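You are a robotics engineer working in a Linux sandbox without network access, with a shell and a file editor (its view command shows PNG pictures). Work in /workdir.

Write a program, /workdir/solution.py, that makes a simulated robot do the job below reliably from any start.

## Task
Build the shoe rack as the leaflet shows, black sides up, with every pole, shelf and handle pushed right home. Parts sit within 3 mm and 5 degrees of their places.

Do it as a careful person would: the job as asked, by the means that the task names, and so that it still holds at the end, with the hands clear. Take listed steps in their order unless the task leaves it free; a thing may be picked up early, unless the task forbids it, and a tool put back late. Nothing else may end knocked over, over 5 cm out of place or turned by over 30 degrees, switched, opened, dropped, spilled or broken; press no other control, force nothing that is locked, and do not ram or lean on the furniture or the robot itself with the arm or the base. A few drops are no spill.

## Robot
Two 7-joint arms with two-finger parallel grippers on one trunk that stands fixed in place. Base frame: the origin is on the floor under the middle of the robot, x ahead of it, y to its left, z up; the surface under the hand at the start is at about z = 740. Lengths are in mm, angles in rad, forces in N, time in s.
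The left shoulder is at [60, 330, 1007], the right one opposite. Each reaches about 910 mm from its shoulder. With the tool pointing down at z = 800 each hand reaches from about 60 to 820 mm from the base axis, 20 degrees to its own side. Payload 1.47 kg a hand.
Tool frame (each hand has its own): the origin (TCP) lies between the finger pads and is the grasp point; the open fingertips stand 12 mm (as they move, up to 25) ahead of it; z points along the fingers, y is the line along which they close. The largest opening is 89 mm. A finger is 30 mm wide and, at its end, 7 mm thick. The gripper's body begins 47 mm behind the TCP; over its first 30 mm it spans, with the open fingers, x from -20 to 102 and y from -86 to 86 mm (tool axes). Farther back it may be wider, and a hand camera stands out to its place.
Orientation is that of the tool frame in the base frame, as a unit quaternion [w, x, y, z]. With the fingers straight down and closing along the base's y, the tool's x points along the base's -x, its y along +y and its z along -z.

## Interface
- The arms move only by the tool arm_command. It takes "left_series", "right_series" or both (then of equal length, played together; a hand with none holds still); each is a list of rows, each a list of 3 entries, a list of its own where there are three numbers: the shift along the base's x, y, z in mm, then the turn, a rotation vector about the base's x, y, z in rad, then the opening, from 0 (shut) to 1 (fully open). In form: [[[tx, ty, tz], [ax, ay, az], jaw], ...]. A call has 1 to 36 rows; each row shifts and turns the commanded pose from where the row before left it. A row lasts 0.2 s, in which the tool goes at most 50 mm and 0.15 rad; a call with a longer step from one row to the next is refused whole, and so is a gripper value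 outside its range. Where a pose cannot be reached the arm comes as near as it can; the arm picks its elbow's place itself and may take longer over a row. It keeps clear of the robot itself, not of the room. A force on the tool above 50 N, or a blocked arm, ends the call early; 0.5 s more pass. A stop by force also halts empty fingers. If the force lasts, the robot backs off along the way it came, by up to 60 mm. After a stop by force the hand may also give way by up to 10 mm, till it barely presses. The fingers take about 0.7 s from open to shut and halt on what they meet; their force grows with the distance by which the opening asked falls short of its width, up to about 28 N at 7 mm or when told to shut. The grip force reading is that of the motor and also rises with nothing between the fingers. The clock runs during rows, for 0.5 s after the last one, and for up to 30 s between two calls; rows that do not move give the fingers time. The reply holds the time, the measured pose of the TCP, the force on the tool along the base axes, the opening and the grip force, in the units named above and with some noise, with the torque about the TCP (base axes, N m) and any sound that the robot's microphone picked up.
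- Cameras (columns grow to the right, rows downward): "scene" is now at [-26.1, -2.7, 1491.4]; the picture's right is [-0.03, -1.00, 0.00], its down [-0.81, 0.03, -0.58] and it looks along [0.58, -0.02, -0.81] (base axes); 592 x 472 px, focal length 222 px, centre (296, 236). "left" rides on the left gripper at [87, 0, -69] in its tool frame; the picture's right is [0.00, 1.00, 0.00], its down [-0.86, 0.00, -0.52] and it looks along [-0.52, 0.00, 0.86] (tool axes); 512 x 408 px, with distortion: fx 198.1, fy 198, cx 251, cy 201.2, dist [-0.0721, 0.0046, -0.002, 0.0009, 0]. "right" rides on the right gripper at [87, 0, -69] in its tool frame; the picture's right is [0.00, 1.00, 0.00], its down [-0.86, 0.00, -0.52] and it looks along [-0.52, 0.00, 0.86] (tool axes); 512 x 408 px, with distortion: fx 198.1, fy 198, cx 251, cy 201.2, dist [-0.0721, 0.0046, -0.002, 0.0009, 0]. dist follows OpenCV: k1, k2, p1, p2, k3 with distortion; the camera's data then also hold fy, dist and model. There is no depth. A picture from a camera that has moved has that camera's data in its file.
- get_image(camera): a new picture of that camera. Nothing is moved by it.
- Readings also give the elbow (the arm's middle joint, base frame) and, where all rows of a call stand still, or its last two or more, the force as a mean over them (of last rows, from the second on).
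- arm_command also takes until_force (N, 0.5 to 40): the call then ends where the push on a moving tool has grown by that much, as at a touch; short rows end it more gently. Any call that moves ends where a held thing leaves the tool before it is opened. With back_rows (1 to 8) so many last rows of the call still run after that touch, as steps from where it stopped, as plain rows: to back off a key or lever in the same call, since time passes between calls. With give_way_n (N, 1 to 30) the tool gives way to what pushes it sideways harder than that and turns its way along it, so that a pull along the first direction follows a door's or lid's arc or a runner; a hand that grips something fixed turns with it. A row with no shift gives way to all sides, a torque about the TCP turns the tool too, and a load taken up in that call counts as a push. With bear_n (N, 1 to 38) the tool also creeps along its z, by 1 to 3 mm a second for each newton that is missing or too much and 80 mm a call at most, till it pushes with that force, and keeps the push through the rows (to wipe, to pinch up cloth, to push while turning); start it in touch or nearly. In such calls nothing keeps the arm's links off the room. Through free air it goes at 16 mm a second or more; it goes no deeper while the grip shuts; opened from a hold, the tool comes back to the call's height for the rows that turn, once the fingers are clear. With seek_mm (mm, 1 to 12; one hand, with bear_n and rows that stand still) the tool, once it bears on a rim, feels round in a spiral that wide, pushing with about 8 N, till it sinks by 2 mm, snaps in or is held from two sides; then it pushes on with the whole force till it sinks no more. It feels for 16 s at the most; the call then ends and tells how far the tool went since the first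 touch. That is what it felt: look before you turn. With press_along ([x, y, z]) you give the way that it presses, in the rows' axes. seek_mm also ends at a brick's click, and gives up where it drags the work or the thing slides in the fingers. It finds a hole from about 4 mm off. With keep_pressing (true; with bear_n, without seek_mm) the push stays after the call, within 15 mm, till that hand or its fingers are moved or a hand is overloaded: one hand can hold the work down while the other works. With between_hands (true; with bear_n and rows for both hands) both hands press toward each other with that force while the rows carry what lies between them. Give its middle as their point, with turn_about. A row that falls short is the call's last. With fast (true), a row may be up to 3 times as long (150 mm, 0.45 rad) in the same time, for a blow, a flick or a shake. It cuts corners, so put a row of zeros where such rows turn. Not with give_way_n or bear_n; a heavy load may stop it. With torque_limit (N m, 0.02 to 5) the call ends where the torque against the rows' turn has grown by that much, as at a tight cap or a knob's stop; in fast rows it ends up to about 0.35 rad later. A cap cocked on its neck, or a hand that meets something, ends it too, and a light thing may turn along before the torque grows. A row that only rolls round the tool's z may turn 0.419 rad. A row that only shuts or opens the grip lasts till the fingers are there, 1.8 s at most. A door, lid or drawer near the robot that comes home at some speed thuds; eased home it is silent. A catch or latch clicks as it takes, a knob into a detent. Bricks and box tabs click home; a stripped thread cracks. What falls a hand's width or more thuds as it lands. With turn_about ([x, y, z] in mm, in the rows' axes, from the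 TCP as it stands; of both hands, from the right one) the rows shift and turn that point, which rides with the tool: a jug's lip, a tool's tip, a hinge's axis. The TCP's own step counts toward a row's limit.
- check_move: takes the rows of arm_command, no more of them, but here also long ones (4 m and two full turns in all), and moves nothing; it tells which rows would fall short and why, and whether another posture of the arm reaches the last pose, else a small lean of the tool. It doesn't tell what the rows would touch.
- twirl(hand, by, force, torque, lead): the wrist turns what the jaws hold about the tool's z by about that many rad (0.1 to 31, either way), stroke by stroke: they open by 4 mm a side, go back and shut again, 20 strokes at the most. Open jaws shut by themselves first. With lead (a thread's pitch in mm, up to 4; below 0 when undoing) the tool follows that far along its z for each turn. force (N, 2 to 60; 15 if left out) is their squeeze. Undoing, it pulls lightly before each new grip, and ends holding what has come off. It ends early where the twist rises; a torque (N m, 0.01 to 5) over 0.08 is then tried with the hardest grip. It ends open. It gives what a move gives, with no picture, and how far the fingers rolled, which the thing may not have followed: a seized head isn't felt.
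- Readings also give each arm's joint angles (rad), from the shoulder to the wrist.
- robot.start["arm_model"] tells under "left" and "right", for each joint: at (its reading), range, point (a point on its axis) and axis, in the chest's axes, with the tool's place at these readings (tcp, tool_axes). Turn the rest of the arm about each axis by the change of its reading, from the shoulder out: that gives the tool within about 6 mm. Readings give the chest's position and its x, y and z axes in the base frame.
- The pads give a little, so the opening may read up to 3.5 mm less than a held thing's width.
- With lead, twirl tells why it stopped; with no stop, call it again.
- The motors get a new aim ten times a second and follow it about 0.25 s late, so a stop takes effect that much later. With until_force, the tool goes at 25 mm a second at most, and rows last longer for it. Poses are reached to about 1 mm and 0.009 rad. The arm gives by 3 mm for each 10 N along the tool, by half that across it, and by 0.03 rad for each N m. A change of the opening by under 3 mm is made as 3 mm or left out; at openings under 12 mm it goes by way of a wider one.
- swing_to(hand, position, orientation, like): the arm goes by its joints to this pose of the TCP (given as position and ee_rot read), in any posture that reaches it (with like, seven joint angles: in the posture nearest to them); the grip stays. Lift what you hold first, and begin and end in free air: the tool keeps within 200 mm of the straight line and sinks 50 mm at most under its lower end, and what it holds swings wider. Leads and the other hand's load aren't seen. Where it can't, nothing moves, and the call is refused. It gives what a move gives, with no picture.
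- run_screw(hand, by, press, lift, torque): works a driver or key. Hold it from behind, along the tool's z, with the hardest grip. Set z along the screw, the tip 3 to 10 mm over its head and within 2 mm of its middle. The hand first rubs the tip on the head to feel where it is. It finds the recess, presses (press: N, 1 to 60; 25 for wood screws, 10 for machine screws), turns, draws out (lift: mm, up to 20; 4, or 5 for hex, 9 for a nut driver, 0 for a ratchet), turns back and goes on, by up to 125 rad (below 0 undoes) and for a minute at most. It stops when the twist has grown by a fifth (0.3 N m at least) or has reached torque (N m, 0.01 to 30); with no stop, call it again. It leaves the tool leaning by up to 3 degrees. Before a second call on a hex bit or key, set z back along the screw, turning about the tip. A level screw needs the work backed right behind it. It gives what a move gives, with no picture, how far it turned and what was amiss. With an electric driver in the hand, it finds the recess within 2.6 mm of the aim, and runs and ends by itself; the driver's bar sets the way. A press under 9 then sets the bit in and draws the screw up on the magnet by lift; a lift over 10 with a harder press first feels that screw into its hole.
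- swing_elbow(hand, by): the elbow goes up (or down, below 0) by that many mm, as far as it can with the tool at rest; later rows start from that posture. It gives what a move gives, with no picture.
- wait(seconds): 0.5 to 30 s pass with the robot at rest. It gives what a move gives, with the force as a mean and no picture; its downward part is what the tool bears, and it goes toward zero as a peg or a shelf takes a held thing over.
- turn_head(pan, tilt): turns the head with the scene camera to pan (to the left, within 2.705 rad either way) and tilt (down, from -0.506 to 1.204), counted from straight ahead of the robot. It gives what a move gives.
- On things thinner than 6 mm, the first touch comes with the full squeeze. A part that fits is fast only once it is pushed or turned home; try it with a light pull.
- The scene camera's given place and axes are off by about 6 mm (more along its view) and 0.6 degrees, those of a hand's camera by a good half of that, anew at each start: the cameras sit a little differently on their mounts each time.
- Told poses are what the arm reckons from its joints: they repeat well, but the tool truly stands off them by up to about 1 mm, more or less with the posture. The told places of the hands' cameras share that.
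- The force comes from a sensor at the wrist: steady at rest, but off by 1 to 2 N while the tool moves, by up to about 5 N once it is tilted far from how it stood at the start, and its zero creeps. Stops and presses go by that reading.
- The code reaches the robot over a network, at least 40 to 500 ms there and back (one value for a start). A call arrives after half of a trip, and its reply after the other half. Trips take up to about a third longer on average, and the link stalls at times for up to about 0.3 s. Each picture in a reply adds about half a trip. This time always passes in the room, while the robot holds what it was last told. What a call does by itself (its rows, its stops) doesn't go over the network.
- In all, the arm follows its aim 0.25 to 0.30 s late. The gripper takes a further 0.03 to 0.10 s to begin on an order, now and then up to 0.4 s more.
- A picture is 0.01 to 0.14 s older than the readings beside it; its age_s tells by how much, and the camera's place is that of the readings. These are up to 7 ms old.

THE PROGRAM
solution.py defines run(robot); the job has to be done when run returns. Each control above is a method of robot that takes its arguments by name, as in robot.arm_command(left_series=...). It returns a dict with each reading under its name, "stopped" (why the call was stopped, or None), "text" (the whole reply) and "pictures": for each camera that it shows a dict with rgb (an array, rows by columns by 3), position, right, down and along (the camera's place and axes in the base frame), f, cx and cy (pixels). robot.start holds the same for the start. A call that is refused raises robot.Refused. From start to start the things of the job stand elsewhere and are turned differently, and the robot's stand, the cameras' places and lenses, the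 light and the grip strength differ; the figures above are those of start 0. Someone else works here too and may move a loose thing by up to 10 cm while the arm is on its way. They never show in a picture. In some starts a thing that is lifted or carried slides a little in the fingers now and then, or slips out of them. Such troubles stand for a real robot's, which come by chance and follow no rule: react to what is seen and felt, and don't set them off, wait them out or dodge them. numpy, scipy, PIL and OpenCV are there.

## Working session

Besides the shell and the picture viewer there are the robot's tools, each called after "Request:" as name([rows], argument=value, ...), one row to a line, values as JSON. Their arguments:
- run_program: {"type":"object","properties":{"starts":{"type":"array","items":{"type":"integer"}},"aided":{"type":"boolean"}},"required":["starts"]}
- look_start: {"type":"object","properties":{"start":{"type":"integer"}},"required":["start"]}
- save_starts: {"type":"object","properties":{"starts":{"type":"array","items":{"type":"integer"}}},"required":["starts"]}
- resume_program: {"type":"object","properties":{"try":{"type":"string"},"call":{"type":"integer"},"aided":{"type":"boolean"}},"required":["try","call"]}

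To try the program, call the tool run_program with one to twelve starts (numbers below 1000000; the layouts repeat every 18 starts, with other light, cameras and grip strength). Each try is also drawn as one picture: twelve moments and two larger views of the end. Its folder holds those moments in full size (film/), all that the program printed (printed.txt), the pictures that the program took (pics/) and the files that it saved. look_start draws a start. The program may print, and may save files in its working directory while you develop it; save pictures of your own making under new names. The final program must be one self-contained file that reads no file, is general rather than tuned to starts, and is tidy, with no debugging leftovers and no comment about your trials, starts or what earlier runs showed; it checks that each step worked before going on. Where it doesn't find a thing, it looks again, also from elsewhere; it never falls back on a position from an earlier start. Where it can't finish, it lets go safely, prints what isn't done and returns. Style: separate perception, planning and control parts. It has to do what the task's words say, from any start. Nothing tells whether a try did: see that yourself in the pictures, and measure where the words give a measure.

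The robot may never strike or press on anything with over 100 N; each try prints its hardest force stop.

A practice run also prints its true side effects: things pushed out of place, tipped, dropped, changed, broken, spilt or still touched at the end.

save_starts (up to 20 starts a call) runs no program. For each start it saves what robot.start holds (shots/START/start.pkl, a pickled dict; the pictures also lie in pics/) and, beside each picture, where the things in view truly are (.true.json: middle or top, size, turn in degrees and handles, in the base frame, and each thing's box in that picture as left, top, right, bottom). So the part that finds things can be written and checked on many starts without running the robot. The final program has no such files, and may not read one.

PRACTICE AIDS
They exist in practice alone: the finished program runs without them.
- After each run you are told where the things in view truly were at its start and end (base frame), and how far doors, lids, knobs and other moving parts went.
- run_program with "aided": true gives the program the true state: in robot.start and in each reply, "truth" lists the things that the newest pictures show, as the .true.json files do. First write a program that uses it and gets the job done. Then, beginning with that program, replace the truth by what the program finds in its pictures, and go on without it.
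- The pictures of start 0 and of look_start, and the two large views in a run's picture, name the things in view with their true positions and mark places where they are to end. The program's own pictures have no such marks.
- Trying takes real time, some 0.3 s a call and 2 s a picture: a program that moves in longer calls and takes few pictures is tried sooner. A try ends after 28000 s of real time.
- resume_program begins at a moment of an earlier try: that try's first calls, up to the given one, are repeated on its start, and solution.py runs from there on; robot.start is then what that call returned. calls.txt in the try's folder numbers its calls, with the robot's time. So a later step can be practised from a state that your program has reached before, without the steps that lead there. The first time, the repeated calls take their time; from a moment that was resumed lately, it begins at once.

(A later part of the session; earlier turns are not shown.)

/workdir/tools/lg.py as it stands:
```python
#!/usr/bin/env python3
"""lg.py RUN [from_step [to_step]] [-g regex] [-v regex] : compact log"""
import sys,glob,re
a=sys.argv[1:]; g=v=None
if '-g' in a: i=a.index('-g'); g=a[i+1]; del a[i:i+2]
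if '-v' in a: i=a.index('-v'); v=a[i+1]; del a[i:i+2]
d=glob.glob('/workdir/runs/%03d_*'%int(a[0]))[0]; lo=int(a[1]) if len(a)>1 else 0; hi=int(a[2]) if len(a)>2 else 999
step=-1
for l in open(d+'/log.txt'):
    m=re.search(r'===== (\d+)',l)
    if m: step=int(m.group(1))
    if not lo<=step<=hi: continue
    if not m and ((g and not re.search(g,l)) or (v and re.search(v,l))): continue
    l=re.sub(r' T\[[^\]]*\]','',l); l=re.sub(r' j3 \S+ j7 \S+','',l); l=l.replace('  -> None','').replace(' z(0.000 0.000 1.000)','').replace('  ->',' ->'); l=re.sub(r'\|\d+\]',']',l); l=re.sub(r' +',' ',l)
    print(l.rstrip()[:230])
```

```bash
cd /workdir && python3 tools/lg.py 22 -v 'find_on_table|best_stance|grip|route|view|truth $' | sed 's/sh\[473, -503, 763\]|-1.0,0//g' | tail -n +8
```

```text
[284] find_shelf -> (<469.9 459.9 740.0 y90.77>, {(-1, 1):[268.3 356. 786. ], (1, 1):[265.6 558.5 786. ]})
[286] travel left at <262.9 457.9 805.5 y90.63 z(0.114 -0.004 -0.993)> F[-0.7 0.3 0.6] o20.7 sw2
[288] align left at <262.7 456.9 805.5 y90.64 z(0.116 -0.002 -0.993)> F[-0.5 0.4 0.6] o20.7 sw2
[289] touch -> True left at <264.2 457.6 787.4 y90.64 z(0.116 -0.002 -0.993)> F[-0.6 0.6 1.1] o20.7 sw2
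[291] touch -> True left at <264.2 457.6 787.5 y90.64 z(0.116 -0.002 -0.993)> F[-0.7 0.1 0.4] o16.8 sw2
[295] truth sh[469, 460, 806]|1.0,1
[296] travel left at <263.5 457.6 999.5 y90.49 z(0.221 0.002 -0.975)> F[-0.6 0.3 -0.5] o12.9 sw8
[297] truth sh[470, 459, 998]|0.0,7
[298] truth sh[470, 459, 998]|0.0,7
[298] find_shelf_outline -> (<459.5 -35.0 740.0 y-0.26>, 0.717)
[299] travel left at <461.8 169.3 999.1 y0.00 z(0.000 -0.221 -0.975)> F[-0.5 0. -0.4] o12.9 sw-2
[300] truth sh[462, -38, 998]|-90.0,7
[300] find_sockets -> {(-1, -1):[ 359.9 -236.4 1042.5], (1, -1):[ 562.7 -236.3 1045.6]}
[300] find_held_shelf -> <462.3 -39.7 975.9 y0.02 z(-0.016 0.110 0.994)>
[302] truth sh[462, -36, 964]|-90.0,0
[302] find_sockets -> {(-1, -1):[ 358.9 -238. 987.4], (1, -1):[ 561.9 -239. 989.8]}
[302] find_held_shelf -> <461.9 -35.7 941.8 y-0.28 z(-0.012 0.004 1.000)>
[304] truth sh[462, -36, 956]|-90.0,0
[304] find_sockets -> {(-1, -1):[ 359.8 -237.5 982.1], (1, -1):[ 562.7 -238.6 980.8]}
[304] find_held_shelf -> <462.0 -35.4 933.9 y-0.29 z(0.007 0.008 1.000)>
[309] align left at <461.7 169.5 978.7 y-0.69 z(-0.001 -0.104 -0.995)> F[-0.4 0.1 -0.7] o12.9 sw-2
[310] truth sh[459, -36, 953]|-91.0,0
[311] touch -> True left at <462.0 169.4 969.2 y-0.58 z(-0.003 -0.106 -0.994)> F[-0.6 0.2 0.6] o12.9 sw-2
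[312] truth sh[460, -36, 944]|-91.0,0
[312] find_sockets -> {(-1, -1):[ 356.1 -237.2 967.5], (1, -1):[ 558.9 -239.4 968.7]}
[312] find_held_shelf -> <460.0 -35.3 921.8 y-0.62 z(-0.006 0.002 1.000)>
[319] press -> (965.890, 14.800) left at <461.4 169.5 967.4 y-0.57 z(-0.001 -0.108 -0.994)> F[-0.8 0. 0.4] o12.9 sw-2
[320] truth sh[460, -36, 944]|-91.0,0
[320] find_sockets -> {(-1, -1):[ 355.6 -236.9 968.9], (1, -1):[ 558.5 -239.2 970.4]}
[320] find_held_shelf -> <459.7 -35.5 921.6 y-0.66 z(-0.007 0.010 1.000)>
[323] truth sh[459, -37, 944]|-90.0,0
[325] travel right at <457.0 -238.4 992.6 y12.64 z(0.074 0.018 -0.997)> F[ 0.7 0.8 -0.2] o0.0 sw-3
[325] align right at <457.0 -238.4 992.6 y12.64 z(0.074 0.018 -0.997)> F[ 0.7 0.8 -0.2] o0.0 sw-3
[326] touch -> True right at <456.7 -238.4 980.9 y12.75 z(0.076 0.019 -0.997)> F[0.3 0.3 0.1] o0.0 sw-2
[339] press -> (946.179, 43.800) right at <456.3 -239.6 970.8 y12.52 z(0.074 0.020 -0.997)> F[ 0.5 -0.7 1.6] o0.0 sw-2
[340] travel right at <456.4 -239.0 992.5 y12.98 z(0.084 0.020 -0.996)> F[ 0.4 0.4 -0.1] o0.0 sw-3
[340] press_home -> (0.179, 43.800)
[341] truth sh[459, -39, 939]|-90.0,1
[343] travel left at <458.5 169.0 992.0 y-22.16 z(0.075 -0.033 -0.997)> F[-0.4 0.3 0.6] o0.0 sw-3
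[343] align left at <458.5 169.0 992.0 y-22.16 z(0.075 -0.033 -0.997)> F[-0.4 0.3 0.6] o0.0 sw-3
[344] touch -> True left at <459.1 168.1 980.0 y-22.14 z(0.075 -0.033 -0.997)> F[-0.7 -0.2 0.9] o0.0 sw-3
[357] press -> (945.776, 43.900) left at <458.8 169.0 970.4 y-22.15 z(0.071 -0.030 -0.997)> F[-0.6 1.3 3.1] o0.0 sw-3
[358] travel left at <457.2 169.9 991.4 y-21.60 z(0.082 -0.028 -0.996)> F[-0.8 0.2 0.9] o0.0 sw-3
[358] press_home -> (-0.224, 43.900)
[359] truth sh[459, -38, 935]|-90.0,0
[361] travel right at <456.3 -238.7 992.1 y12.98 z(0.084 0.020 -0.996)> F[0.1 0. 0.1] o0.0 sw-3
[361] align right at <456.3 -238.7 992.1 y12.98 z(0.084 0.020 -0.996)> F[0.1 0. 0.1] o0.0 sw-3
[362] touch -> True right at <457.2 -238.7 971.8 y12.98 z(0.084 0.020 -0.996)> F[0. 0.4 0.6] o0.0 sw-2
[372] press -> (945.994, 43.100) right at <456.4 -239.1 970.4 y12.98 z(0.082 0.021 -0.996)> F[0.8 0.3 2.3] o0.0 sw-2
[373] travel right at <455.9 -238.3 991.5 y12.98 z(0.082 0.021 -0.996)> F[ 0.3 0. -0.3] o0.0 sw-3
[373] press_home -> (-0.006, 43.100)
[374] truth sh[459, -38, 934]|-90.0,0
[376] travel left at <457.3 169.8 991.4 y-21.60 z(0.082 -0.028 -0.996)> F[-0.8 0.2 0.4] o0.0 sw-3
[378] align left at <458.6 168.6 992.3 y-21.60 z(0.082 -0.028 -0.996)> F[-0.4 0.2 0.7] o0.0 sw-3
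[379] touch -> True left at <458.7 168.3 971.7 y-21.59 z(0.080 -0.028 -0.996)> F[-0.5 0.4 1.5] o0.0 sw-3
[389] press -> (945.285, 42.900) left at <458.7 168.7 970.0 y-21.72 z(0.079 -0.023 -0.997)> F[-0.6 0.5 3.2] o0.0 sw-3
[390] travel left at <458.2 169.2 992.1 y-22.17 z(0.085 -0.033 -0.996)> F[-0.6 0.1 0.2] o0.0 sw-3
[390] press_home -> (-0.715, 42.900)
[391] truth sh[459, -38, 934]|-90.0,0
```

```bash
cd /workdir; ls; wc -l src/*.py tools/*.py; cat src/a_head.py
```

```text
pics
runs
shots
solution.py
src
start0
tmp
tools
  147 src/a_head.py
  341 src/b_see.py
  214 src/c_plan.py
  124 src/d_move.py
   97 src/dev.py
  313 src/e_job.py
    5 src/f_run.py
   40 tools/cam.py
   61 tools/explib.py
   12 tools/kin.py
   10 tools/layouts.py
   15 tools/lg.py
   13 tools/mk.py
   29 tools/t.py
   15 tools/up.py
 1436 total
"""Builds a three-tier shoe rack with two arms.

The file has four parts: perception (finding parts in pictures), planning (choosing hand poses that
can be reached and keep clear), control (moving, gripping and pressing) and the job itself.
Lengths are in mm, angles in rad and forces in N. A pose is a 4 x 4 matrix.
"""
import functools
import itertools

import cv2
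import numpy as np
from scipy.optimize import least_squares
from scipy.spatial.transform import Rotation

HANDS = ("left", "right")
SIDE = {"left": 1, "right": -1}
OTHER = {"left": "right", "right": "left"}
AHEAD, LEFT, UP = np.eye(3)
DEG = np.pi / 180

# Sizes of the parts.
TABLE_Z = 740.0
HALF_SPAN = 101.5        # from the middle of a rack's end to a socket; panels and handles match it
HALF_LENGTH = 203.0      # from the middle of a shelf to an end bar
SHELF_HEIGHT = 46.0
SOCKET_BORE = 5.25
SOCKET_DEPTH = 16.5
END_BAR_TOP = 33.0
END_BAR_WIDTH = 12.0
POLE_LENGTH = 158.0
POLE_RADIUS = 5.0
PANEL_HEIGHT = 120.0
SLEEVE_BORE = 7.5
SLEEVE_RADIUS = 9.5
BLOCK_SIZE = (50.0, 400.0, 38.0)
BLOCK_FLOOR = 6.0
HOLE_PITCH = 50.0
HOLE_RADIUS = 5.5
STAND_SIZE = (250.0, 80.0, 12.0)
PANEL_PITCH = 50.0
LEAFLET_SIZE = (10.0, 480.0, 300.0)
LEAFLET_LEAN = 25 * DEG
TIER = SHELF_HEIGHT + POLE_LENGTH - 2 * SOCKET_DEPTH


class Mishap(Exception):
    """Something went otherwise than planned; the step may still be done by trying again."""


class StepFailed(Exception):
    """A step could not be done, even after trying again."""


# ======================================================================================
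# Geometry
# ======================================================================================

def unit(v):
    v = np.asarray(v, float)
    return v / np.maximum(np.linalg.norm(v, axis=-1, keepdims=True), 1e-9)


def shift(*offset):
    pose = np.eye(4)
    pose[:3, 3] = np.hstack(offset)
    return pose


def turn(rotation_vector, about=(0, 0, 0)):
    pose = np.eye(4)
    pose[:3, :3] = Rotation.from_rotvec(rotation_vector).as_matrix()
    pose[:3, 3] = about - pose[:3, :3] @ about
    return pose


def frame(origin, z, x):
    """The pose at origin with this z axis and its x axis as near to x as can be."""
    z = unit(z)
    y = unit(np.cross(z, x))
    pose = shift(origin)
    pose[:3, :3] = np.column_stack([np.cross(y, z), y, z])
    return pose


def level(origin, yaw):
    return shift(origin) @ turn(yaw * UP)


def nudge(pose, step, pivot=(0, 0, 0)):
    """The pose after a small shift and a turn about a pivot, all given in its own axes."""
    return pose @ shift(step[:3]) @ turn(step[3:], pivot)


def inverse(pose):
    return np.linalg.inv(pose)


def place(pose, points):
    return np.asarray(points, float) @ pose[:3, :3].T + pose[:3, 3]


def origin_of(pose):
    return pose[:3, 3].copy()


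def yaw_of(pose):
    return np.arctan2(pose[1, 0], pose[0, 0])


def moved_to(pose, origin):
    return shift(origin - pose[:3, 3]) @ pose


def difference(start, end):
    """The shift and the turn, in base axes, that lead from one pose to another."""
    return end[:3, 3] - start[:3, 3], Rotation.from_matrix(end[:3, :3] @ start[:3, :3].T).as_rotvec()


def blend(start, end, share):
    offset, rotation = difference(start, end)
    return shift(share * offset) @ turn(share * rotation, start[:3, 3]) @ start


def spaced(a, b, step):
    """Points from a to b, about step apart."""
    count = int(np.linalg.norm(np.subtract(b, a)) / step) + 2
    return np.linspace(a, b, count)


def corner(x_sign, y_sign, z=SHELF_HEIGHT):
    """A socket's place in the frame of a shelf: x across it, y along it, z up from its feet."""
    return np.array([x_sign * HALF_SPAN, y_sign * HALF_LENGTH, z])


def shelf_between(near, far, near_side, across):
    """The pose of a shelf from the middles of its ends, at socket height, and the direction across it."""
    along = unit(near - far) * near_side
    return frame(near, np.cross(across, along), np.cross(along, np.cross(across, along))) @ shift(-corner(0, near_side))


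def hole_in_block(hole, z=BLOCK_SIZE[2]):
    """A hole's place in the frame of the block; the holes are counted from the left."""
    return np.array([0, (3.5 - hole) * HOLE_PITCH, z])


CORNERS = list(itertools.product((-1, 1), (1, -1)))
```

```bash
cd /workdir; cat src/b_see.py
```

```text
# ======================================================================================
# Perception
# ======================================================================================

LIGHT, WOOD = 0, 1


class View:
    """A picture with its camera: samples brightness and wood colour at points in space."""

    def __init__(self, picture, pose=None):
        self.pose = self.told_pose(picture) if pose is None else pose
        self.focal = np.array([picture["f"], picture.get("fy", picture["f"])], np.float32)
        self.centre = np.array([picture["cx"], picture["cy"]], np.float32)
        self.distortion = [float(k) for k in picture.get("dist", np.zeros(5))]
        rgb = np.asarray(picture["rgb"], np.float32)
        light = rgb.mean(axis=2)
        bright = np.percentile(light, 85)
        white = np.median(rgb[light > 0.8 * bright], axis=0)
        smooth = cv2.GaussianBlur(rgb / white, (0, 0), 0.7)
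        wood = (smooth[..., 0] - smooth[..., 2]) / (smooth[..., 0] + smooth[..., 2] + 0.15)
        self.layers = np.dstack([light / bright, 2 * wood]).astype(np.float32)

    @staticmethod
    def told_pose(picture):
        return frame(picture["position"], picture["along"], picture["right"])

    @property
    def eye(self):
        return origin_of(self.pose)

    def project(self, points):
        """Pixel positions of points; far outside the picture for those behind the camera."""
        local = (np.asarray(points, np.float32) - self.eye.astype(np.float32)) @ self.pose[:3, :3].astype(np.float32)
        depth = np.maximum(local[..., 2], 1e-2)
        x, y = np.clip(local[..., 0] / depth, -2.4, 2.4), np.clip(local[..., 1] / depth, -2.4, 2.4)
        k1, k2, p1, p2, k3 = self.distortion
        r2 = x * x + y * y
        gain = 1 + r2 * (k1 + r2 * (k2 + r2 * k3)) + 2 * (p1 * y + p2 * x)
        return np.stack([x * gain + p2 * r2, y * gain + p1 * r2], axis=-1) * self.focal + self.centre

    def sample(self, pixels, layer):
        """Values at rows of pixel positions, from the layer named for each row; NaN where unseen."""
        pixels = np.ascontiguousarray(pixels, np.float32)
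        values = cv2.remap(self.layers, pixels, None, cv2.INTER_LINEAR, borderValue=(np.nan, np.nan))
        return np.where(np.reshape(layer, (-1, 1)) == WOOD, values[..., WOOD], values[..., LIGHT])

    def hide(self, points):
        """Leaves out the part of the picture that a convex body with these corners covers."""
        hull = cv2.convexHull(np.round(self.project(points)).astype(np.int32))
        cv2.fillConvexPoly(self.layers, hull, (np.nan, np.nan))

    def hide_gripper(self, tool, opening):
        tip = fingertip_reach(opening)
        for sign in (1, -1):
            for half_width, part in ((15.5, [(0, tip), (8, tip), (0, tip - 45), (8, tip - 45)]),
                                     (9, [(0, tip - 14), (14, tip - 14), (0, tip - 45), (18, tip - 45)]),
                                     (13, [(0, tip - 42), (22, tip - 42), (-5, -50), (48, -50), (48, -43)])):
                points = [(x, sign * max(opening / 2 + y, 0), z) for y, z in part for x in (-half_width, half_width)]
                self.hide(place(tool, points))
        for y in range(-90, 90, 20):
            self.hide(place(tool, list(itertools.product((-22, 22), (y, y + 20), (-46, -70)))))


def fingertip_reach(opening):
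    """How far the fingertips stand ahead of the TCP."""
    return 24 - 12 * (opening / 89) ** 2


# An outline is an array with a row for each bit of edge: its place, the direction in which the
# picture gets brighter (or more wood-coloured) across it, and the layer that shows it.

def edges(points, directions, layer=LIGHT):
    points, directions = np.broadcast_arrays(points, unit(directions))
    return np.column_stack([points, directions, np.full(len(points), layer)])


def ring_edges(centre, radius, count=20):
    """A level circle that is darker inside."""
    angles = np.arange(count) * 2 * np.pi / count
    outward = np.column_stack([np.cos(angles), np.sin(angles), 0 * angles])
    return edges(centre + radius * outward, outward)


def tube_edges(a, b, radius, eye, bright, step=6):
    points = spaced(a, b, step)
    across = unit(np.cross(np.subtract(b, a), points - eye))
    sense = -1 if bright else 1
    return np.vstack([edges(points + s * radius * across, sense * s * across) for s in (1, -1)])


def dome_edges(centre, axis, radius, eye, bright, count=9):
    """The rounded end of a tube that points along axis."""
    across = unit(np.cross(axis, centre - eye))
    forward = unit(np.cross(centre - eye, across))
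    angles = np.linspace(0.15, np.pi - 0.15, count)[:, None]
    outward = np.cos(angles) * across + np.sin(angles) * forward
    return edges(centre + radius * outward, -outward if bright else outward)


def board_outline(size, eye, step=16):
    """The silhouette of a wooden box that stands on its frame's origin."""
    rows = []
    for axis, sign in itertools.product((0, 1), (1, -1)):
        outward, along = sign * np.eye(3)[axis], np.eye(3)[1 - axis]
        facing = eye @ outward > size[axis] / 2
        middle = outward * size[axis] / 2 + (0 if facing else size[2]) * UP
        half = along * (size[1 - axis] / 2 - 5)
        rows.append(edges(spaced(middle - half, middle + half, min(step, size[1 - axis] / 6)), -outward, WOOD))
    return np.vstack(rows)


def block_outline(eye, empty_holes=()):
    holes = [ring_edges(hole_in_block(hole), HOLE_RADIUS) for hole in empty_holes]
    return np.vstack([board_outline(BLOCK_SIZE, eye)] + holes)


def stand_outline(eye):
    return board_outline(STAND_SIZE, eye)


def cloth_outline(eye):
    rows = []
    for sign in (1, -1):
        rows.append(edges(spaced((-85, sign * 183.5, 30), (85, sign * 183.5, 30), 12), sign * LEFT))
        rod = tube_edges((sign * 91, -172, 24), (sign * 91, 172, 24), 6, eye, bright=False, step=20)
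        rows.append(rod[rod[:, 3] * sign > 0])
    return np.vstack(rows)


def shelf_outline(eye, open_sockets=()):
    rows = [cloth_outline(eye)] + [ring_edges(corner(*signs), SOCKET_BORE) for signs in open_sockets]
    for end, edge in itertools.product((1, -1), (1, -1)):
        y = end * HALF_LENGTH + edge * END_BAR_WIDTH / 2
        rows.append(edges(spaced((-78, y, END_BAR_TOP), (78, y, END_BAR_TOP), 12), -edge * LEFT))
    return np.vstack(rows)


def search(view, outline, poses, width, contrast=0.12):
    """Scores each pose by how clearly the outline shows there, width mm to either side of its edges."""
    rows = outline(place(inverse(poses[len(poses) // 2]), view.eye))
    scores = []
    for batch in np.array_split(np.asarray(poses, np.float32), len(poses) // 2000 + 1):
        sides = []
        for sense in (1, -1):
            points = np.column_stack([rows[:, :3] + sense * width * rows[:, 3:6], np.ones(len(rows))])
            placed = (points.astype(np.float32) @ batch[:, :3].reshape(-1, 4).T).reshape(len(rows), -1, 3)
            sides.append(view.sample(view.project(placed), rows[:, 6]))
        scores.append(np.nan_to_num(np.tanh((sides[0] - sides[1]) / contrast)).mean(axis=0))
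    return np.concatenate(scores)


def poses_around(pose, reach, step, yaw_reach=0.0, yaw_step=1.0):
    """A grid of poses shifted in a pose's own xy plane and turned about its z."""
    def grid(limit, stride):
        return np.arange(-int(limit / stride), int(limit / stride) + 1) * stride

    xs, ys = (grid(limit, step) for limit in np.broadcast_to(reach, 2))
    offsets = np.array(list(itertools.product(xs, ys, [0]))) @ pose[:3, :3].T
    turned = np.array([pose @ turn(yaw * UP) for yaw in grid(yaw_reach, yaw_step)])
    poses = np.repeat(turned[:, None], len(offsets), axis=1)
    poses[:, :, :3, 3] += offsets
    return poses.reshape(-1, 4, 4)


def best_pose(view, outline, poses, width, contrast=0.12):
    scores = search(view, outline, poses, width, contrast)
    return poses[np.argmax(scores)], float(scores.max())


def measure_edges(view, rows, pose, reach):
    """For each bit of edge: its place, its normal in the picture, the offset (px) and strength found."""
    points = place(pose, rows[:, :3])
    pixels = view.project(points)
    normals = rows[:, 3:6] @ pose[:3, :3].T
    across = view.project(points + 0.5 * normals) - pixels
    sight = unit(points - view.eye)
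    tangents = np.where(np.abs(rows[:, 5:6]) < 1e-9, np.cross(pose[:3, 2], normals), np.cross(sight, normals))
    along = unit(view.project(points + 0.5 * unit(tangents)) - pixels)
    across = unit(across - along * np.sum(across * along, axis=1, keepdims=True))
    offsets = np.arange(-reach - 1.5, reach + 1.51, 0.5)
    spots = pixels[:, None] + offsets[:, None] * across[:, None]
    profile = sum(view.sample(spots + k * along[:, None], rows[:, 6]) for k in (-0.7, 0, 0.7)) / 3
    seen = np.isfinite(profile).all(axis=1)
    profile = np.nan_to_num(profile)
    slope = (profile[:, 4:] + profile[:, 3:-1] - profile[:, 1:-3] - profile[:, :-4]) / 3
    offsets = offsets[2:-2]
    is_peak = (slope[:, 1:-1] >= slope[:, :-2]) & (slope[:, 1:-1] >= slope[:, 2:])
    appeal = is_peak * np.sqrt(np.maximum(slope[:, 1:-1], 0)) * np.exp(-0.5 * (offsets[1:-1] / reach) ** 2)
    peak = np.argmax(appeal, axis=1) + 1
    before, top, after = (slope[np.arange(len(rows)), peak + k] for k in (-1, 0, 1))
    found = offsets[peak] + 0.25 * np.clip((after - before) / np.maximum(2 * top - before - after, 1e-9), -1, 1)
    strength = np.where(appeal.max(axis=1) > 0, top, 0)
    return points[seen], across[seen], found[seen], strength[seen]


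def fit(view, outline, pose, spread, reaches=(4, 3, 2, 1.5, 1.5), faint=0.02, pivot=(0, 0, 0)):
    """Draws a pose onto the edges in the view.

    spread says how far the pose may be off along and about its own axes. Blur shifts all edges to
    their bright or dark side alike, so that shift is fitted too. Returns the pose and the share of
    the outline that edges back.
    """
    spread, probes = np.asarray(spread, float), np.repeat([0.5, 2e-3], 3)
    start, change, support = pose, np.zeros(7), 0.0
    for reach in reaches:
        rows = outline(place(inverse(pose), view.eye))
        points, across, offsets, strength = measure_edges(view, rows, pose, reach)
        local = place(inverse(pose), points)
        moves = [view.project(place(nudge(pose, probe, pivot), local)) - view.project(points) for probe in np.diag(probes)]
        slopes = np.column_stack([np.einsum("kni,ni->nk", moves, across) / probes * spread, np.full(len(offsets), 0.4)])
        weights = strength ** 2 / (strength ** 2 + faint ** 2)
        step, change[6] = np.zeros(7), 0
        for scale in (reach, reach / 2, reach / 2.5, reach / 2.5):
            trust = weights / (1 + ((offsets - slopes @ step) / scale) ** 2) ** 2 / 0.5 ** 2
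            step = np.linalg.solve(slopes.T * trust @ slopes + np.eye(7), slopes.T * trust @ offsets - change)
        change += step
        pose = nudge(start, change[:6] * spread, pivot)
        support = float(np.sum(weights * (np.abs(offsets - slopes @ step) < 0.8)) / len(rows))
    return pose, support


def find_on_table(view, outline, guess, reach, yaw_reach, step=6.0, contrast=0.12):
    """Searches round a guess for a thing that lies on the table. Returns its pose and a score."""
    pose, score = best_pose(view, outline, poses_around(guess, reach, step, yaw_reach, step / 150), step, contrast)
    pose, _ = best_pose(view, outline, poses_around(pose, step, step / 3, step / 150, step / 450), step / 2, contrast)
    pose, _ = fit(view, outline, pose, (3, 3, 0, 0, 0, 0.02), (3, 2, 2))
    return pose, score


def find_bore(view, guess, radius, reach, rim=1.6, contrast=0.15):
    """The middle of a dark, level opening near a guess and at the guess's height, or None."""
    def mouth(eye):
        return ring_edges(np.zeros(3), radius)

    pose, score = best_pose(view, mouth, poses_around(shift(guess), reach, 1.0), rim, contrast)
    if score < 0.7:
        return None
    pose, support = fit(view, mouth, pose, (2, 2, 0, 0, 0, 0), (2, 1.5, 1.5), faint=contrast / 7.5)
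    return origin_of(pose) if support > 0.65 else None


def find_sockets(view, shelf, reach, corners=CORNERS):
    """The sockets of a shelf that the view shows, by corner."""
    found = {signs: find_bore(view, place(shelf, corner(*signs)), SOCKET_BORE, reach) for signs in corners}
    return {signs: spot for signs, spot in found.items() if spot is not None}


def find_panel(view, guess, reach):
    """The pose of the middle of an upright panel's top edge, by the mouths of its sleeves, or None."""
    local = [(-HALF_SPAN, 0, 0), (HALF_SPAN, 0, 0)]
    mouths = [find_bore(view, spot, SLEEVE_BORE, reach, 1.1, 0.04) for spot in place(guess, local)]
    if mouths[0] is None or mouths[1] is None or abs(np.linalg.norm(mouths[1] - mouths[0]) - 2 * HALF_SPAN) > 4:
        return None
    return match_level(guess, local, mouths, np.ones(2))


def match_level(pose, local, seen, weights):
    """Shifts and turns a pose about the vertical so that its local points fall on those seen."""
    placed, seen = place(pose, local), np.asarray(seen)
    middle, seen_middle = (np.average(points, axis=0, weights=weights) for points in (placed, seen))
    a, b = placed - middle, seen - seen_middle
    yaw = np.arctan2(weights @ np.cross(a, b)[:, 2], weights @ np.sum(a[:, :2] * b[:, :2], axis=1) + 1e-9)
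    return shift((seen_middle - middle) * (1, 1, 0)) @ turn(yaw * UP, middle) @ pose


def settle_on_sockets(view, shelf, sockets):
    """The shelf's pose that agrees with the sockets seen; near ones count most."""
    weights = np.array([np.linalg.norm(spot - view.eye) ** -4 for spot in sockets.values()])
    return match_level(shelf, [corner(*signs) for signs in sockets], list(sockets.values()), weights / weights.sum())


def find_shelf_outline(view, guess, reach=120, yaw_reach=15 * DEG):
    """A level shelf, by its cloth and then its end bars. Returns the pose and the share backed by edges."""
    pose, _ = find_on_table(view, cloth_outline, guess, reach, yaw_reach)
    pose, _ = best_pose(view, shelf_outline, poses_around(pose, (4, 80), 2.0, 0.01, 0.005), 2.5)
    return fit(view, shelf_outline, pose, (3, 3, 0, 0, 0, 0.02), (3, 2, 1.5))


def find_held_shelf(view, guess, held_side):
    """The pose of a shelf that hangs by one end bar, from a view of its other end, or None."""
    far = [signs for signs in CORNERS if signs[1] != held_side]
    outline, pivot = functools.partial(shelf_outline, open_sockets=far), corner(0, held_side, END_BAR_TOP)
    steps = itertools.product(np.arange(-3, 3.1, 1.5), np.arange(-0.09, 0.091, 0.005), np.arange(-0.04, 0.041, 0.004))
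    pose, _ = best_pose(view, outline, np.array([nudge(guess, (0, y, 0, pitch, 0, yaw), pivot) for y, pitch, yaw in steps]), 2.0)
    pose, _ = fit(view, outline, pose, (1, 2, 1, 0.02, 0.01, 0.02), (3, 2, 1.5), pivot=pivot)
    sockets = find_sockets(view, pose, 3, far)
    return settle_on_sockets(view, pose, sockets) if len(sockets) == 2 else None


def find_shelf(view, guess, reach=120, yaw_reach=15 * DEG):
    """A level shelf, by its outline and then its sockets. Returns the pose and the sockets, or None."""
    pose, _ = find_shelf_outline(view, guess, reach, yaw_reach)
    sockets = find_sockets(view, pose, 8)
    while len(sockets) >= 2:
        settled = settle_on_sockets(view, pose, sockets)
        misfit = {signs: np.linalg.norm(place(settled, corner(*signs)) - spot) / np.linalg.norm(spot - view.eye)
                  for signs, spot in sockets.items()}
        worst = max(misfit, key=misfit.get)
        if misfit[worst] < 0.02:
            return settled, sockets
        del sockets[worst]
    return None


def solve_mount(sightings, shelf):
    """How a hand camera truly sits, from its sightings of a shelf's sockets from several poses.

    A sighting is the camera's assumed pose, a corner and the direction to it in the camera's axes.
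    Returns the step from the assumed pose to the true one, the shelf's pose and the typical misfit.
    """
    def shelf_at(values):
        return nudge(shelf, (values[6], values[7], 0, 0, 0, values[8]))

    def misfits(values):
        gaps = []
        for camera, signs, direction in sightings:
            spot = place(inverse(nudge(camera, values[:6])) @ shelf_at(values), corner(*signs))
            gaps.append((unit(spot) - direction) * 250)
        return np.concatenate(gaps + [values[:3] / 12, values[3:6] / 0.02])

    result = least_squares(misfits, np.zeros(9), loss="cauchy", f_scale=0.7, x_scale=[1, 1, 1] + [4e-3] * 3 + [1, 1, 4e-3])
    return result.x[:6], shelf_at(result.x), float(np.median(np.linalg.norm(result.fun[:-6].reshape(-1, 3), axis=1)))


class Cameras:
    """Takes pictures. A hand camera's pose is the hand's pose with the camera's mount on it."""

    def __init__(self, robot, tools):
        self.robot = robot
        self.mount = {hand: inverse(tools[hand]) @ View.told_pose(robot.start["pictures"][hand]) for hand in HANDS}

    def overview(self):
        return View(self.robot.get_image(camera="scene")["pictures"]["scene"])

    def from_hand(self, hand, tool, opening):
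        view = View(self.robot.get_image(camera=hand)["pictures"][hand], tool @ self.mount[hand])
        view.hide_gripper(tool, opening)
        return view
```

```bash
cd /workdir; cat src/c_plan.py src/d_move.py
```

```text
# ======================================================================================
# Planning
# ======================================================================================

UPPER_ARM, FOREARM = 297.7, 351.1
WRIST_BACK, WRIST_ASIDE = 247.0, 76.0
EASY_STRETCH, FULL_STRETCH = 600.0, 636.0
CAMERA_IN_TOOL = np.array([87.0, 0.0, -69.0])


class Layout:
    """Where the parts are believed to be, and what of the rack stands."""

    def __init__(self):
        self.rack = None          # pose of the base shelf
        self.block = self.leaflet = None
        self.full_holes = list(range(8))
        self.spare_shelves, self.stands, self.handles = {}, {}, {}
        self.full_slots = {hand: [-1, 1] for hand in HANDS}
        self.top_level = 0
        self.rack_poles, self.rack_panels, self.rack_handles = [], [], []

    def fence_off_leaflet(self):
        """The leaflet leans back from behind the left spare shelf, to the left of the block."""
        to_rack = inverse(self.rack)
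        behind = place(to_rack @ self.spare_shelves["left"], [corner(*signs) for signs in CORNERS])[:, 0].max()
        beside = place(to_rack @ self.block, (0, BLOCK_SIZE[1] / 2, 0))[1]
        self.leaflet = self.rack @ shift(behind + 15, beside + 20 + LEAFLET_SIZE[1] / 2, 0) @ turn(LEAFLET_LEAN * LEFT)

    def shelf(self, storey):
        return self.rack @ shift(0, 0, storey * TIER)

    def socket(self, storey, signs):
        return place(self.shelf(storey), corner(*signs))

    def pole_top(self, storey, signs):
        return self.socket(storey, signs) + (POLE_LENGTH - SOCKET_DEPTH) * UP

    def rack_end(self, storey, side):
        """The pose midway between the mouths of the two sockets at one end of a shelf."""
        return self.shelf(storey) @ shift(0, side * HALF_LENGTH, SHELF_HEIGHT)

    def hole_floor(self, hole):
        return place(self.block, hole_in_block(hole, BLOCK_FLOOR))

    def empty_holes(self):
        return [hole for hole in range(8) if hole not in self.full_holes]

    def slot(self, hand, slot):
        """The pose of the middle of a panel's top edge; slot 1 is the one further from the rack."""
        return self.stands[hand] @ shift(0, slot * SIDE[hand] * PANEL_PITCH / 2, STAND_SIZE[2] + PANEL_HEIGHT)

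    def boxes(self):
        """Everything that is in the way, by name: the pose of its foot's middle, and its size."""
        pole = (2 * POLE_RADIUS + 4, 2 * POLE_RADIUS + 4, POLE_LENGTH)
        shelf = (2 * HALF_SPAN + 17, 2 * HALF_LENGTH + 17, SHELF_HEIGHT)
        panel = (2 * (HALF_SPAN + SLEEVE_RADIUS), 2 * SLEEVE_RADIUS, PANEL_HEIGHT)
        boxes = {"table": (shift(600, 0, TABLE_Z - 40), (860, 1800, 40))}
        if self.rack is None:
            return boxes
        boxes["block"] = (self.block, BLOCK_SIZE)
        boxes["leaflet"] = (self.leaflet, LEAFLET_SIZE)
        boxes.update({("hole", hole): (shift(self.hole_floor(hole)), pole) for hole in self.full_holes})
        boxes.update({("spare", hand): (pose, shelf) for hand, pose in self.spare_shelves.items()})
        for hand, slots in self.full_slots.items():
            boxes.update({("slot", hand, slot): (self.slot(hand, slot) @ shift(-PANEL_HEIGHT * UP), panel) for slot in slots})
        boxes.update({("shelf", storey): (self.shelf(storey), shelf) for storey in range(self.top_level + 1)})
        for storey, signs in self.rack_poles:
            boxes["pole", storey, signs] = (shift(self.pole_top(storey, signs) - POLE_LENGTH * UP), pole)
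        boxes.update({("panel", storey, side): (self.rack_end(storey, side), panel) for storey, side in self.rack_panels})
        boxes.update({("handle", side): (self.rack_end(2, side), panel[:2] + (62,)) for side in self.rack_handles})
        return boxes


def tool_pose(tcp, heading, tilt):
    """Fingers down, the camera toward heading; with tilt the fingers lean that way too."""
    ahead = np.array([np.cos(heading), np.sin(heading), 0])
    return frame(tcp, np.sin(tilt) * ahead - np.cos(tilt) * UP, np.cos(tilt) * ahead + np.sin(tilt) * UP)


def viewing_pose(target, heading, tilt, distance, off_axis=22 * DEG):
    """The tool pose from which the hand's camera sees target, that far off the fingers' direction."""
    sight = CAMERA_IN_TOOL + distance * np.array([-np.sin(off_axis), 0, np.cos(off_axis)])
    return tool_pose(target, heading, tilt) @ shift(-sight)


def hand_balls(opening):
    """Balls (x, y, z, radius) in the tool frame that cover the gripper and its camera."""
    tip, gap = fingertip_reach(opening), opening / 2
    balls = [(92, 0, -78, 20), (70, 0, -120, 12), (0, 0, -195, 41), (0, 0, -247, 48), (0, 0, -68, 25)]
    for s in (1, -1):
        balls += [(x, s * (gap + 3.5), tip - 5, 5) for x in (-10, 10)]
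        balls += [(x, s * (gap + 6), tip - 22, 8) for x in (-8, 8)]
        balls += [(0, s * (gap + 9), tip - 42, 14), (0, s * (gap + 26), -48, 14), (0, s * (46 + 0.6 * gap), -52, 13)]
        balls += [(0, s * 27, -70, 26), (0, s * 20, -110, 32), (0, s * 10, -150, 39)]
    return np.array(balls, float)


def rod_balls(a, b, radius):
    points = spaced(a, b, max(2 * radius, 20))
    return np.column_stack([points, np.full(len(points), radius)])


class Planner:
    """Chooses among hand poses and ways by how well the arm reaches and keeps clear."""

    def __init__(self, robot, layout):
        self.layout = layout
        chest = np.array(robot.start["chest position"])
        self.shoulder = {hand: chest + robot.start["arm_model"][hand]["point"][0] for hand in HANDS}

    def bearing(self, hand, point):
        """The direction from the shoulder to a point, seen from above."""
        offset = point - self.shoulder[hand]
        return np.arctan2(offset[1], offset[0])

    def wrists(self, hand, poses):
        along = poses[..., :3, 2]
        back = poses[..., :3, 3] - WRIST_BACK * along
        home = self.shoulder[hand] - back
        return back + WRIST_ASIDE * unit(home - along * np.sum(home * along, axis=-1, keepdims=True))

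    def stretch(self, hand, poses):
        return np.linalg.norm(self.wrists(hand, poses) - self.shoulder[hand], axis=-1)

    def elbow_droop(self, hand, pose, elbow):
        """How far the elbow is under the highest place that it can have with the hand at this pose."""
        line = unit(self.wrists(hand, pose) - self.shoulder[hand])
        arm = elbow - self.shoulder[hand]
        bulge = arm - line * (arm @ line)
        return np.linalg.norm(bulge) * np.hypot(line[0], line[1]) - bulge[2]

    def balls(self, hand, poses, opening, load=None):
        """For each pose, balls that cover the hand, what it holds, the wrist and the forearm."""
        local = hand_balls(opening) if load is None else np.vstack([hand_balls(opening), load])
        centres = np.einsum("nij,kj->nki", poses[:, :3, :3], local[:, :3]) + poses[:, None, :3, 3]
        wrists = self.wrists(hand, poses)
        home = unit(self.shoulder[hand] - wrists)
        rise = unit(UP - home * home[:, 2:])
        span = self.stretch(hand, poses)[:, None]
        angle = np.arccos(np.clip((FOREARM ** 2 + span ** 2 - UPPER_ARM ** 2) / (2 * FOREARM * span), -1, 1)) + 0.15
        lengths = np.array([0, 60, 120, 180, 240, 300])[None, :, None]
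        arm = wrists[:, None] + lengths * (np.cos(angle) * home + np.sin(angle) * rise)[:, None]
        return np.concatenate([centres, arm], axis=1), np.concatenate([local[:, 3], [56, 50, 48, 48, 52, 56]])

    def gaps(self, hand, poses, opening, load=None, ignore=()):
        """For each pose, the least distance between the arm with its load and anything else."""
        centres, radii = self.balls(hand, poses, opening, load)
        least = np.full(len(poses), np.inf)
        for name, (foot, size) in self.layout.boxes().items():
            if name not in ignore:
                outside = np.abs(place(inverse(foot @ shift(0, 0, size[2] / 2)), centres)) - np.divide(size, 2)
                distance = np.linalg.norm(np.maximum(outside, 0), axis=-1) + np.minimum(outside.max(axis=-1), 0)
                least = np.minimum(least, (distance - radii).min(axis=1))
        return least

    def strain(self, hand, path, opening, load=None, ignore=(), margin=25.0):
        """What speaks against a path: coming near things, and stretching the arm."""
        poses = [path[0]]
        for start, end in zip(path, path[1:]):
            offset, rotation = difference(start, end)
            count = int(max(np.linalg.norm(offset) / 25, np.linalg.norm(rotation) / 0.12)) + 1
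            poses += [blend(start, end, (k + 1) / count) for k in range(count)]
        poses = np.array(poses)
        gaps, stretch = self.gaps(hand, poses, opening, load, ignore), self.stretch(hand, poses).max()
        crowding = np.sum(np.maximum(margin - gaps, 0) ** 2) / margin + 100 * max(4 - gaps.min(), 0)
        return crowding + max(stretch - EASY_STRETCH, 0) ** 2 / 30 + 100 * max(stretch - FULL_STRETCH, 0)

    def within_reach(self, hand, pose):
        """The pose, drawn toward the shoulder if the arm would have to stretch for it."""
        for _ in range(3):
            home = unit((self.shoulder[hand] - origin_of(pose)) * (1, 1, 0))
            pose = shift(home * max(self.stretch(hand, pose) - EASY_STRETCH - 15, 0)) @ pose
        return pose

    def route(self, hand, start, goal, opening, load=None, ignore=()):
        """Poses that lead from start to goal: straight, or up and over."""
        routes = [[goal]]
        for rise in (0, 40, 80, 130, 180, 240):
            height = max(start[2, 3], goal[2, 3]) + rise
            over = [self.within_reach(hand, shift((height - pose[2, 3]) * UP) @ pose) for pose in (start, goal)]
            routes.append(over + [goal])

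        def cost(route):
            length = np.linalg.norm(np.diff([origin_of(pose) for pose in [start] + route], axis=0), axis=1).sum()
            return length / 10 + self.strain(hand, [start] + route, opening, load, ignore, margin=45.0)

        return min(routes, key=cost)

    def best_stance(self, hand, point, path_for, opening, tilts, ignore=(), swings=(0, -15, 15, -30, 30, -50, 50, -75, 75)):
        """The heading and tilt for working at a point; path_for gives the poses that they lead to."""
        def cost(stance):
            swing, tilt = stance
            path = path_for(self.bearing(hand, point) + swing * DEG, tilt)
            return abs(swing) / 5 + tilts.index(tilt) * 2 + self.strain(hand, path, opening, None, ignore)

        swing, tilt = min(itertools.product(swings, tilts), key=cost)
        return self.bearing(hand, point) + swing * DEG, tilt

    def best_hold(self, hand, holds, paths, opening, ignore=()):
        """Of the hand's poses on a part, in order of liking, the one that suits the part's paths best."""
        def cost(index):
            return 2 * index + sum(self.strain(hand, [pose @ holds[index] for pose in path], opening, None, ignore)
                                   for path in paths)

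        return holds[min(range(len(holds)), key=cost)]

    def rest(self, hand):
        """A pose off to the hand's side, clear of the rack and of the other arm."""
        y = SIDE[hand] * 400.0 if self.layout.rack is None else self.layout.rack[1, 3] + SIDE[hand] * 440.0
        tcp = np.array([300.0, y, 1180.0])
        return tool_pose(tcp, self.bearing(hand, tcp), 0)


# ======================================================================================
# Control
# ======================================================================================

FULL_OPENING = 89.0
MAX_ROWS = 36


class Arms:
    """Moves the hands. Rows count from the commanded pose, so that pose is tracked as the aim."""

    def __init__(self, robot):
        self.robot = robot
        self.reading = robot.start
        self.aim = {hand: self.pose(hand) for hand in HANDS}
        self.jaw = {hand: 1.0 for hand in HANDS}

    def pose(self, hand):
        w, x, y, z = self.reading[hand + "_ee_rot"]
        return shift(self.reading[hand + "_position"]) @ turn(Rotation.from_quat([x, y, z, w]).as_rotvec())

    def force(self, hand):
        return np.array(self.reading[hand + "_contact_force"], float)

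    def opening(self, hand):
        return self.reading[hand + "_opening"]

    def elbow(self, hand):
        return np.array(self.reading[hand + "_elbow"], float)

    def send(self, hand, rows, **options):
        """Plays rows. Returns False if they were cut short."""
        for first in range(0, len(rows), MAX_ROWS):
            self.reading = self.robot.arm_command(**{hand + "_series": rows[first:first + MAX_ROWS]}, **options)
            if self.reading["stopped"] or "out of reach" in self.reading["text"]:
                self.aim[hand] = self.pose(hand)
                return False
        return True

    def follow(self, hand, path, stride=40.0, twist=0.13, **options):
        """Goes through poses in straight lines, at stride mm a row. Returns False if stopped."""
        rows = []
        for goal in path:
            offset, rotation = difference(self.aim[hand], goal)
            count = int(max(np.linalg.norm(offset) / stride, np.linalg.norm(rotation) / twist)) + 1
            rows += [[(offset / count).tolist(), (rotation / count).tolist(), self.jaw[hand]]] * count
            if goal is not path[-1]:
                rows.append(self.still(hand))
            self.aim[hand] = goal
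        return self.send(hand, rows, **options)

    def still(self, hand):
        return [[0, 0, 0], [0, 0, 0], self.jaw[hand]]

    def travel(self, hand, path, stride=40.0, twist=0.13):
        """Goes through free air, and makes sure that the hand arrives."""
        for _ in range(3):
            self.follow(hand, path, stride, twist)
            offset, rotation = difference(self.pose(hand), path[-1])
            if self.reading["stopped"]:
                raise Mishap(f"the {hand} arm was stopped on its way: {self.reading['stopped']}")
            if np.linalg.norm(offset) < 2 and np.linalg.norm(rotation) < 0.015:
                return
            self.aim[hand], path = self.pose(hand), path[-1:]
        if np.linalg.norm(offset) > 6:
            raise Mishap(f"the {hand} arm did not get to where it was sent")

    def move_by(self, hand, offset, stride=15.0, **options):
        return self.follow(hand, [shift(offset) @ self.aim[hand]], stride, **options)

    def align(self, hand, goal, points, tolerance=0.4):
        """Corrects the hand until these points of the tool frame are where goal would put them."""
        points = np.atleast_2d(points)
        for _ in range(4):
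            placed, wanted = place(self.pose(hand), points), place(goal, points)
            if np.linalg.norm(placed - wanted, axis=1).max() < tolerance:
                return
            rotation = difference(self.pose(hand), goal)[1] * (len(points) > 1)
            fix = shift(np.mean(wanted - placed, axis=0)) @ turn(rotation, placed.mean(axis=0))
            self.follow(hand, [fix @ self.aim[hand]], 10.0)

    def grip(self, hand, opening):
        """Sets the opening in mm (0 grips firmly), and returns the opening read."""
        self.jaw[hand] = min(opening / FULL_OPENING, 1.0)
        self.send(hand, [self.still(hand)] * 3)
        return self.opening(hand)

    def touch(self, hand, offset, force=3.0, stride=2.0):
        """Moves by offset till the hand meets something. Returns whether it did."""
        return not self.move_by(hand, offset, stride, until_force=force)

    def press(self, hand, point, force, lowest, free_force):
        """Pushes a point of the tool frame straight down, till the force or the height is reached.

        The arm gives sideways under load, which is made up for at each step. Returns the point's
        height and the force at the end, and then takes the load off.
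        """
        start = self.pose(hand)
        for _ in range(25):
            pose = self.pose(hand)
            spot, push = place(pose, point), self.force(hand)[2] - free_force[2]
            if push > force - 1.5 or spot[2] < lowest + 0.3:
                break
            sink = np.clip(min((force - push) / 3.0, spot[2] - lowest + 1), 0.8, 5)
            drift = (place(start, point) - spot) * (1, 1, 0)
            fix = shift(drift - sink * UP) @ turn(difference(pose, start)[1], spot)
            if not self.follow(hand, [fix @ self.aim[hand]], 3.0):
                break
        height, push = place(self.pose(hand), point)[2], self.force(hand)[2] - free_force[2]
        self.follow(hand, [self.pose(hand)], 6.0)
        return height, push

    def swing_to(self, hand, pose, bearing):
        """Goes by the joints to a pose with the camera outward, with the elbow right above the arm."""
        x, y, z, w = Rotation.from_matrix(pose[:3, :3]).as_quat()
        upright = [-SIDE[hand] * bearing, -0.5, 0.0, 1.9, 0.0, 1.7, 0.0]
        self.reading = self.robot.swing_to(hand=hand, position=origin_of(pose).tolist(), orientation=[w, x, y, z],
                                           like=upright)
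        self.aim[hand] = self.pose(hand)

    def raise_elbow(self, hand):
        self.reading = self.robot.swing_elbow(hand=hand, by=250)
```

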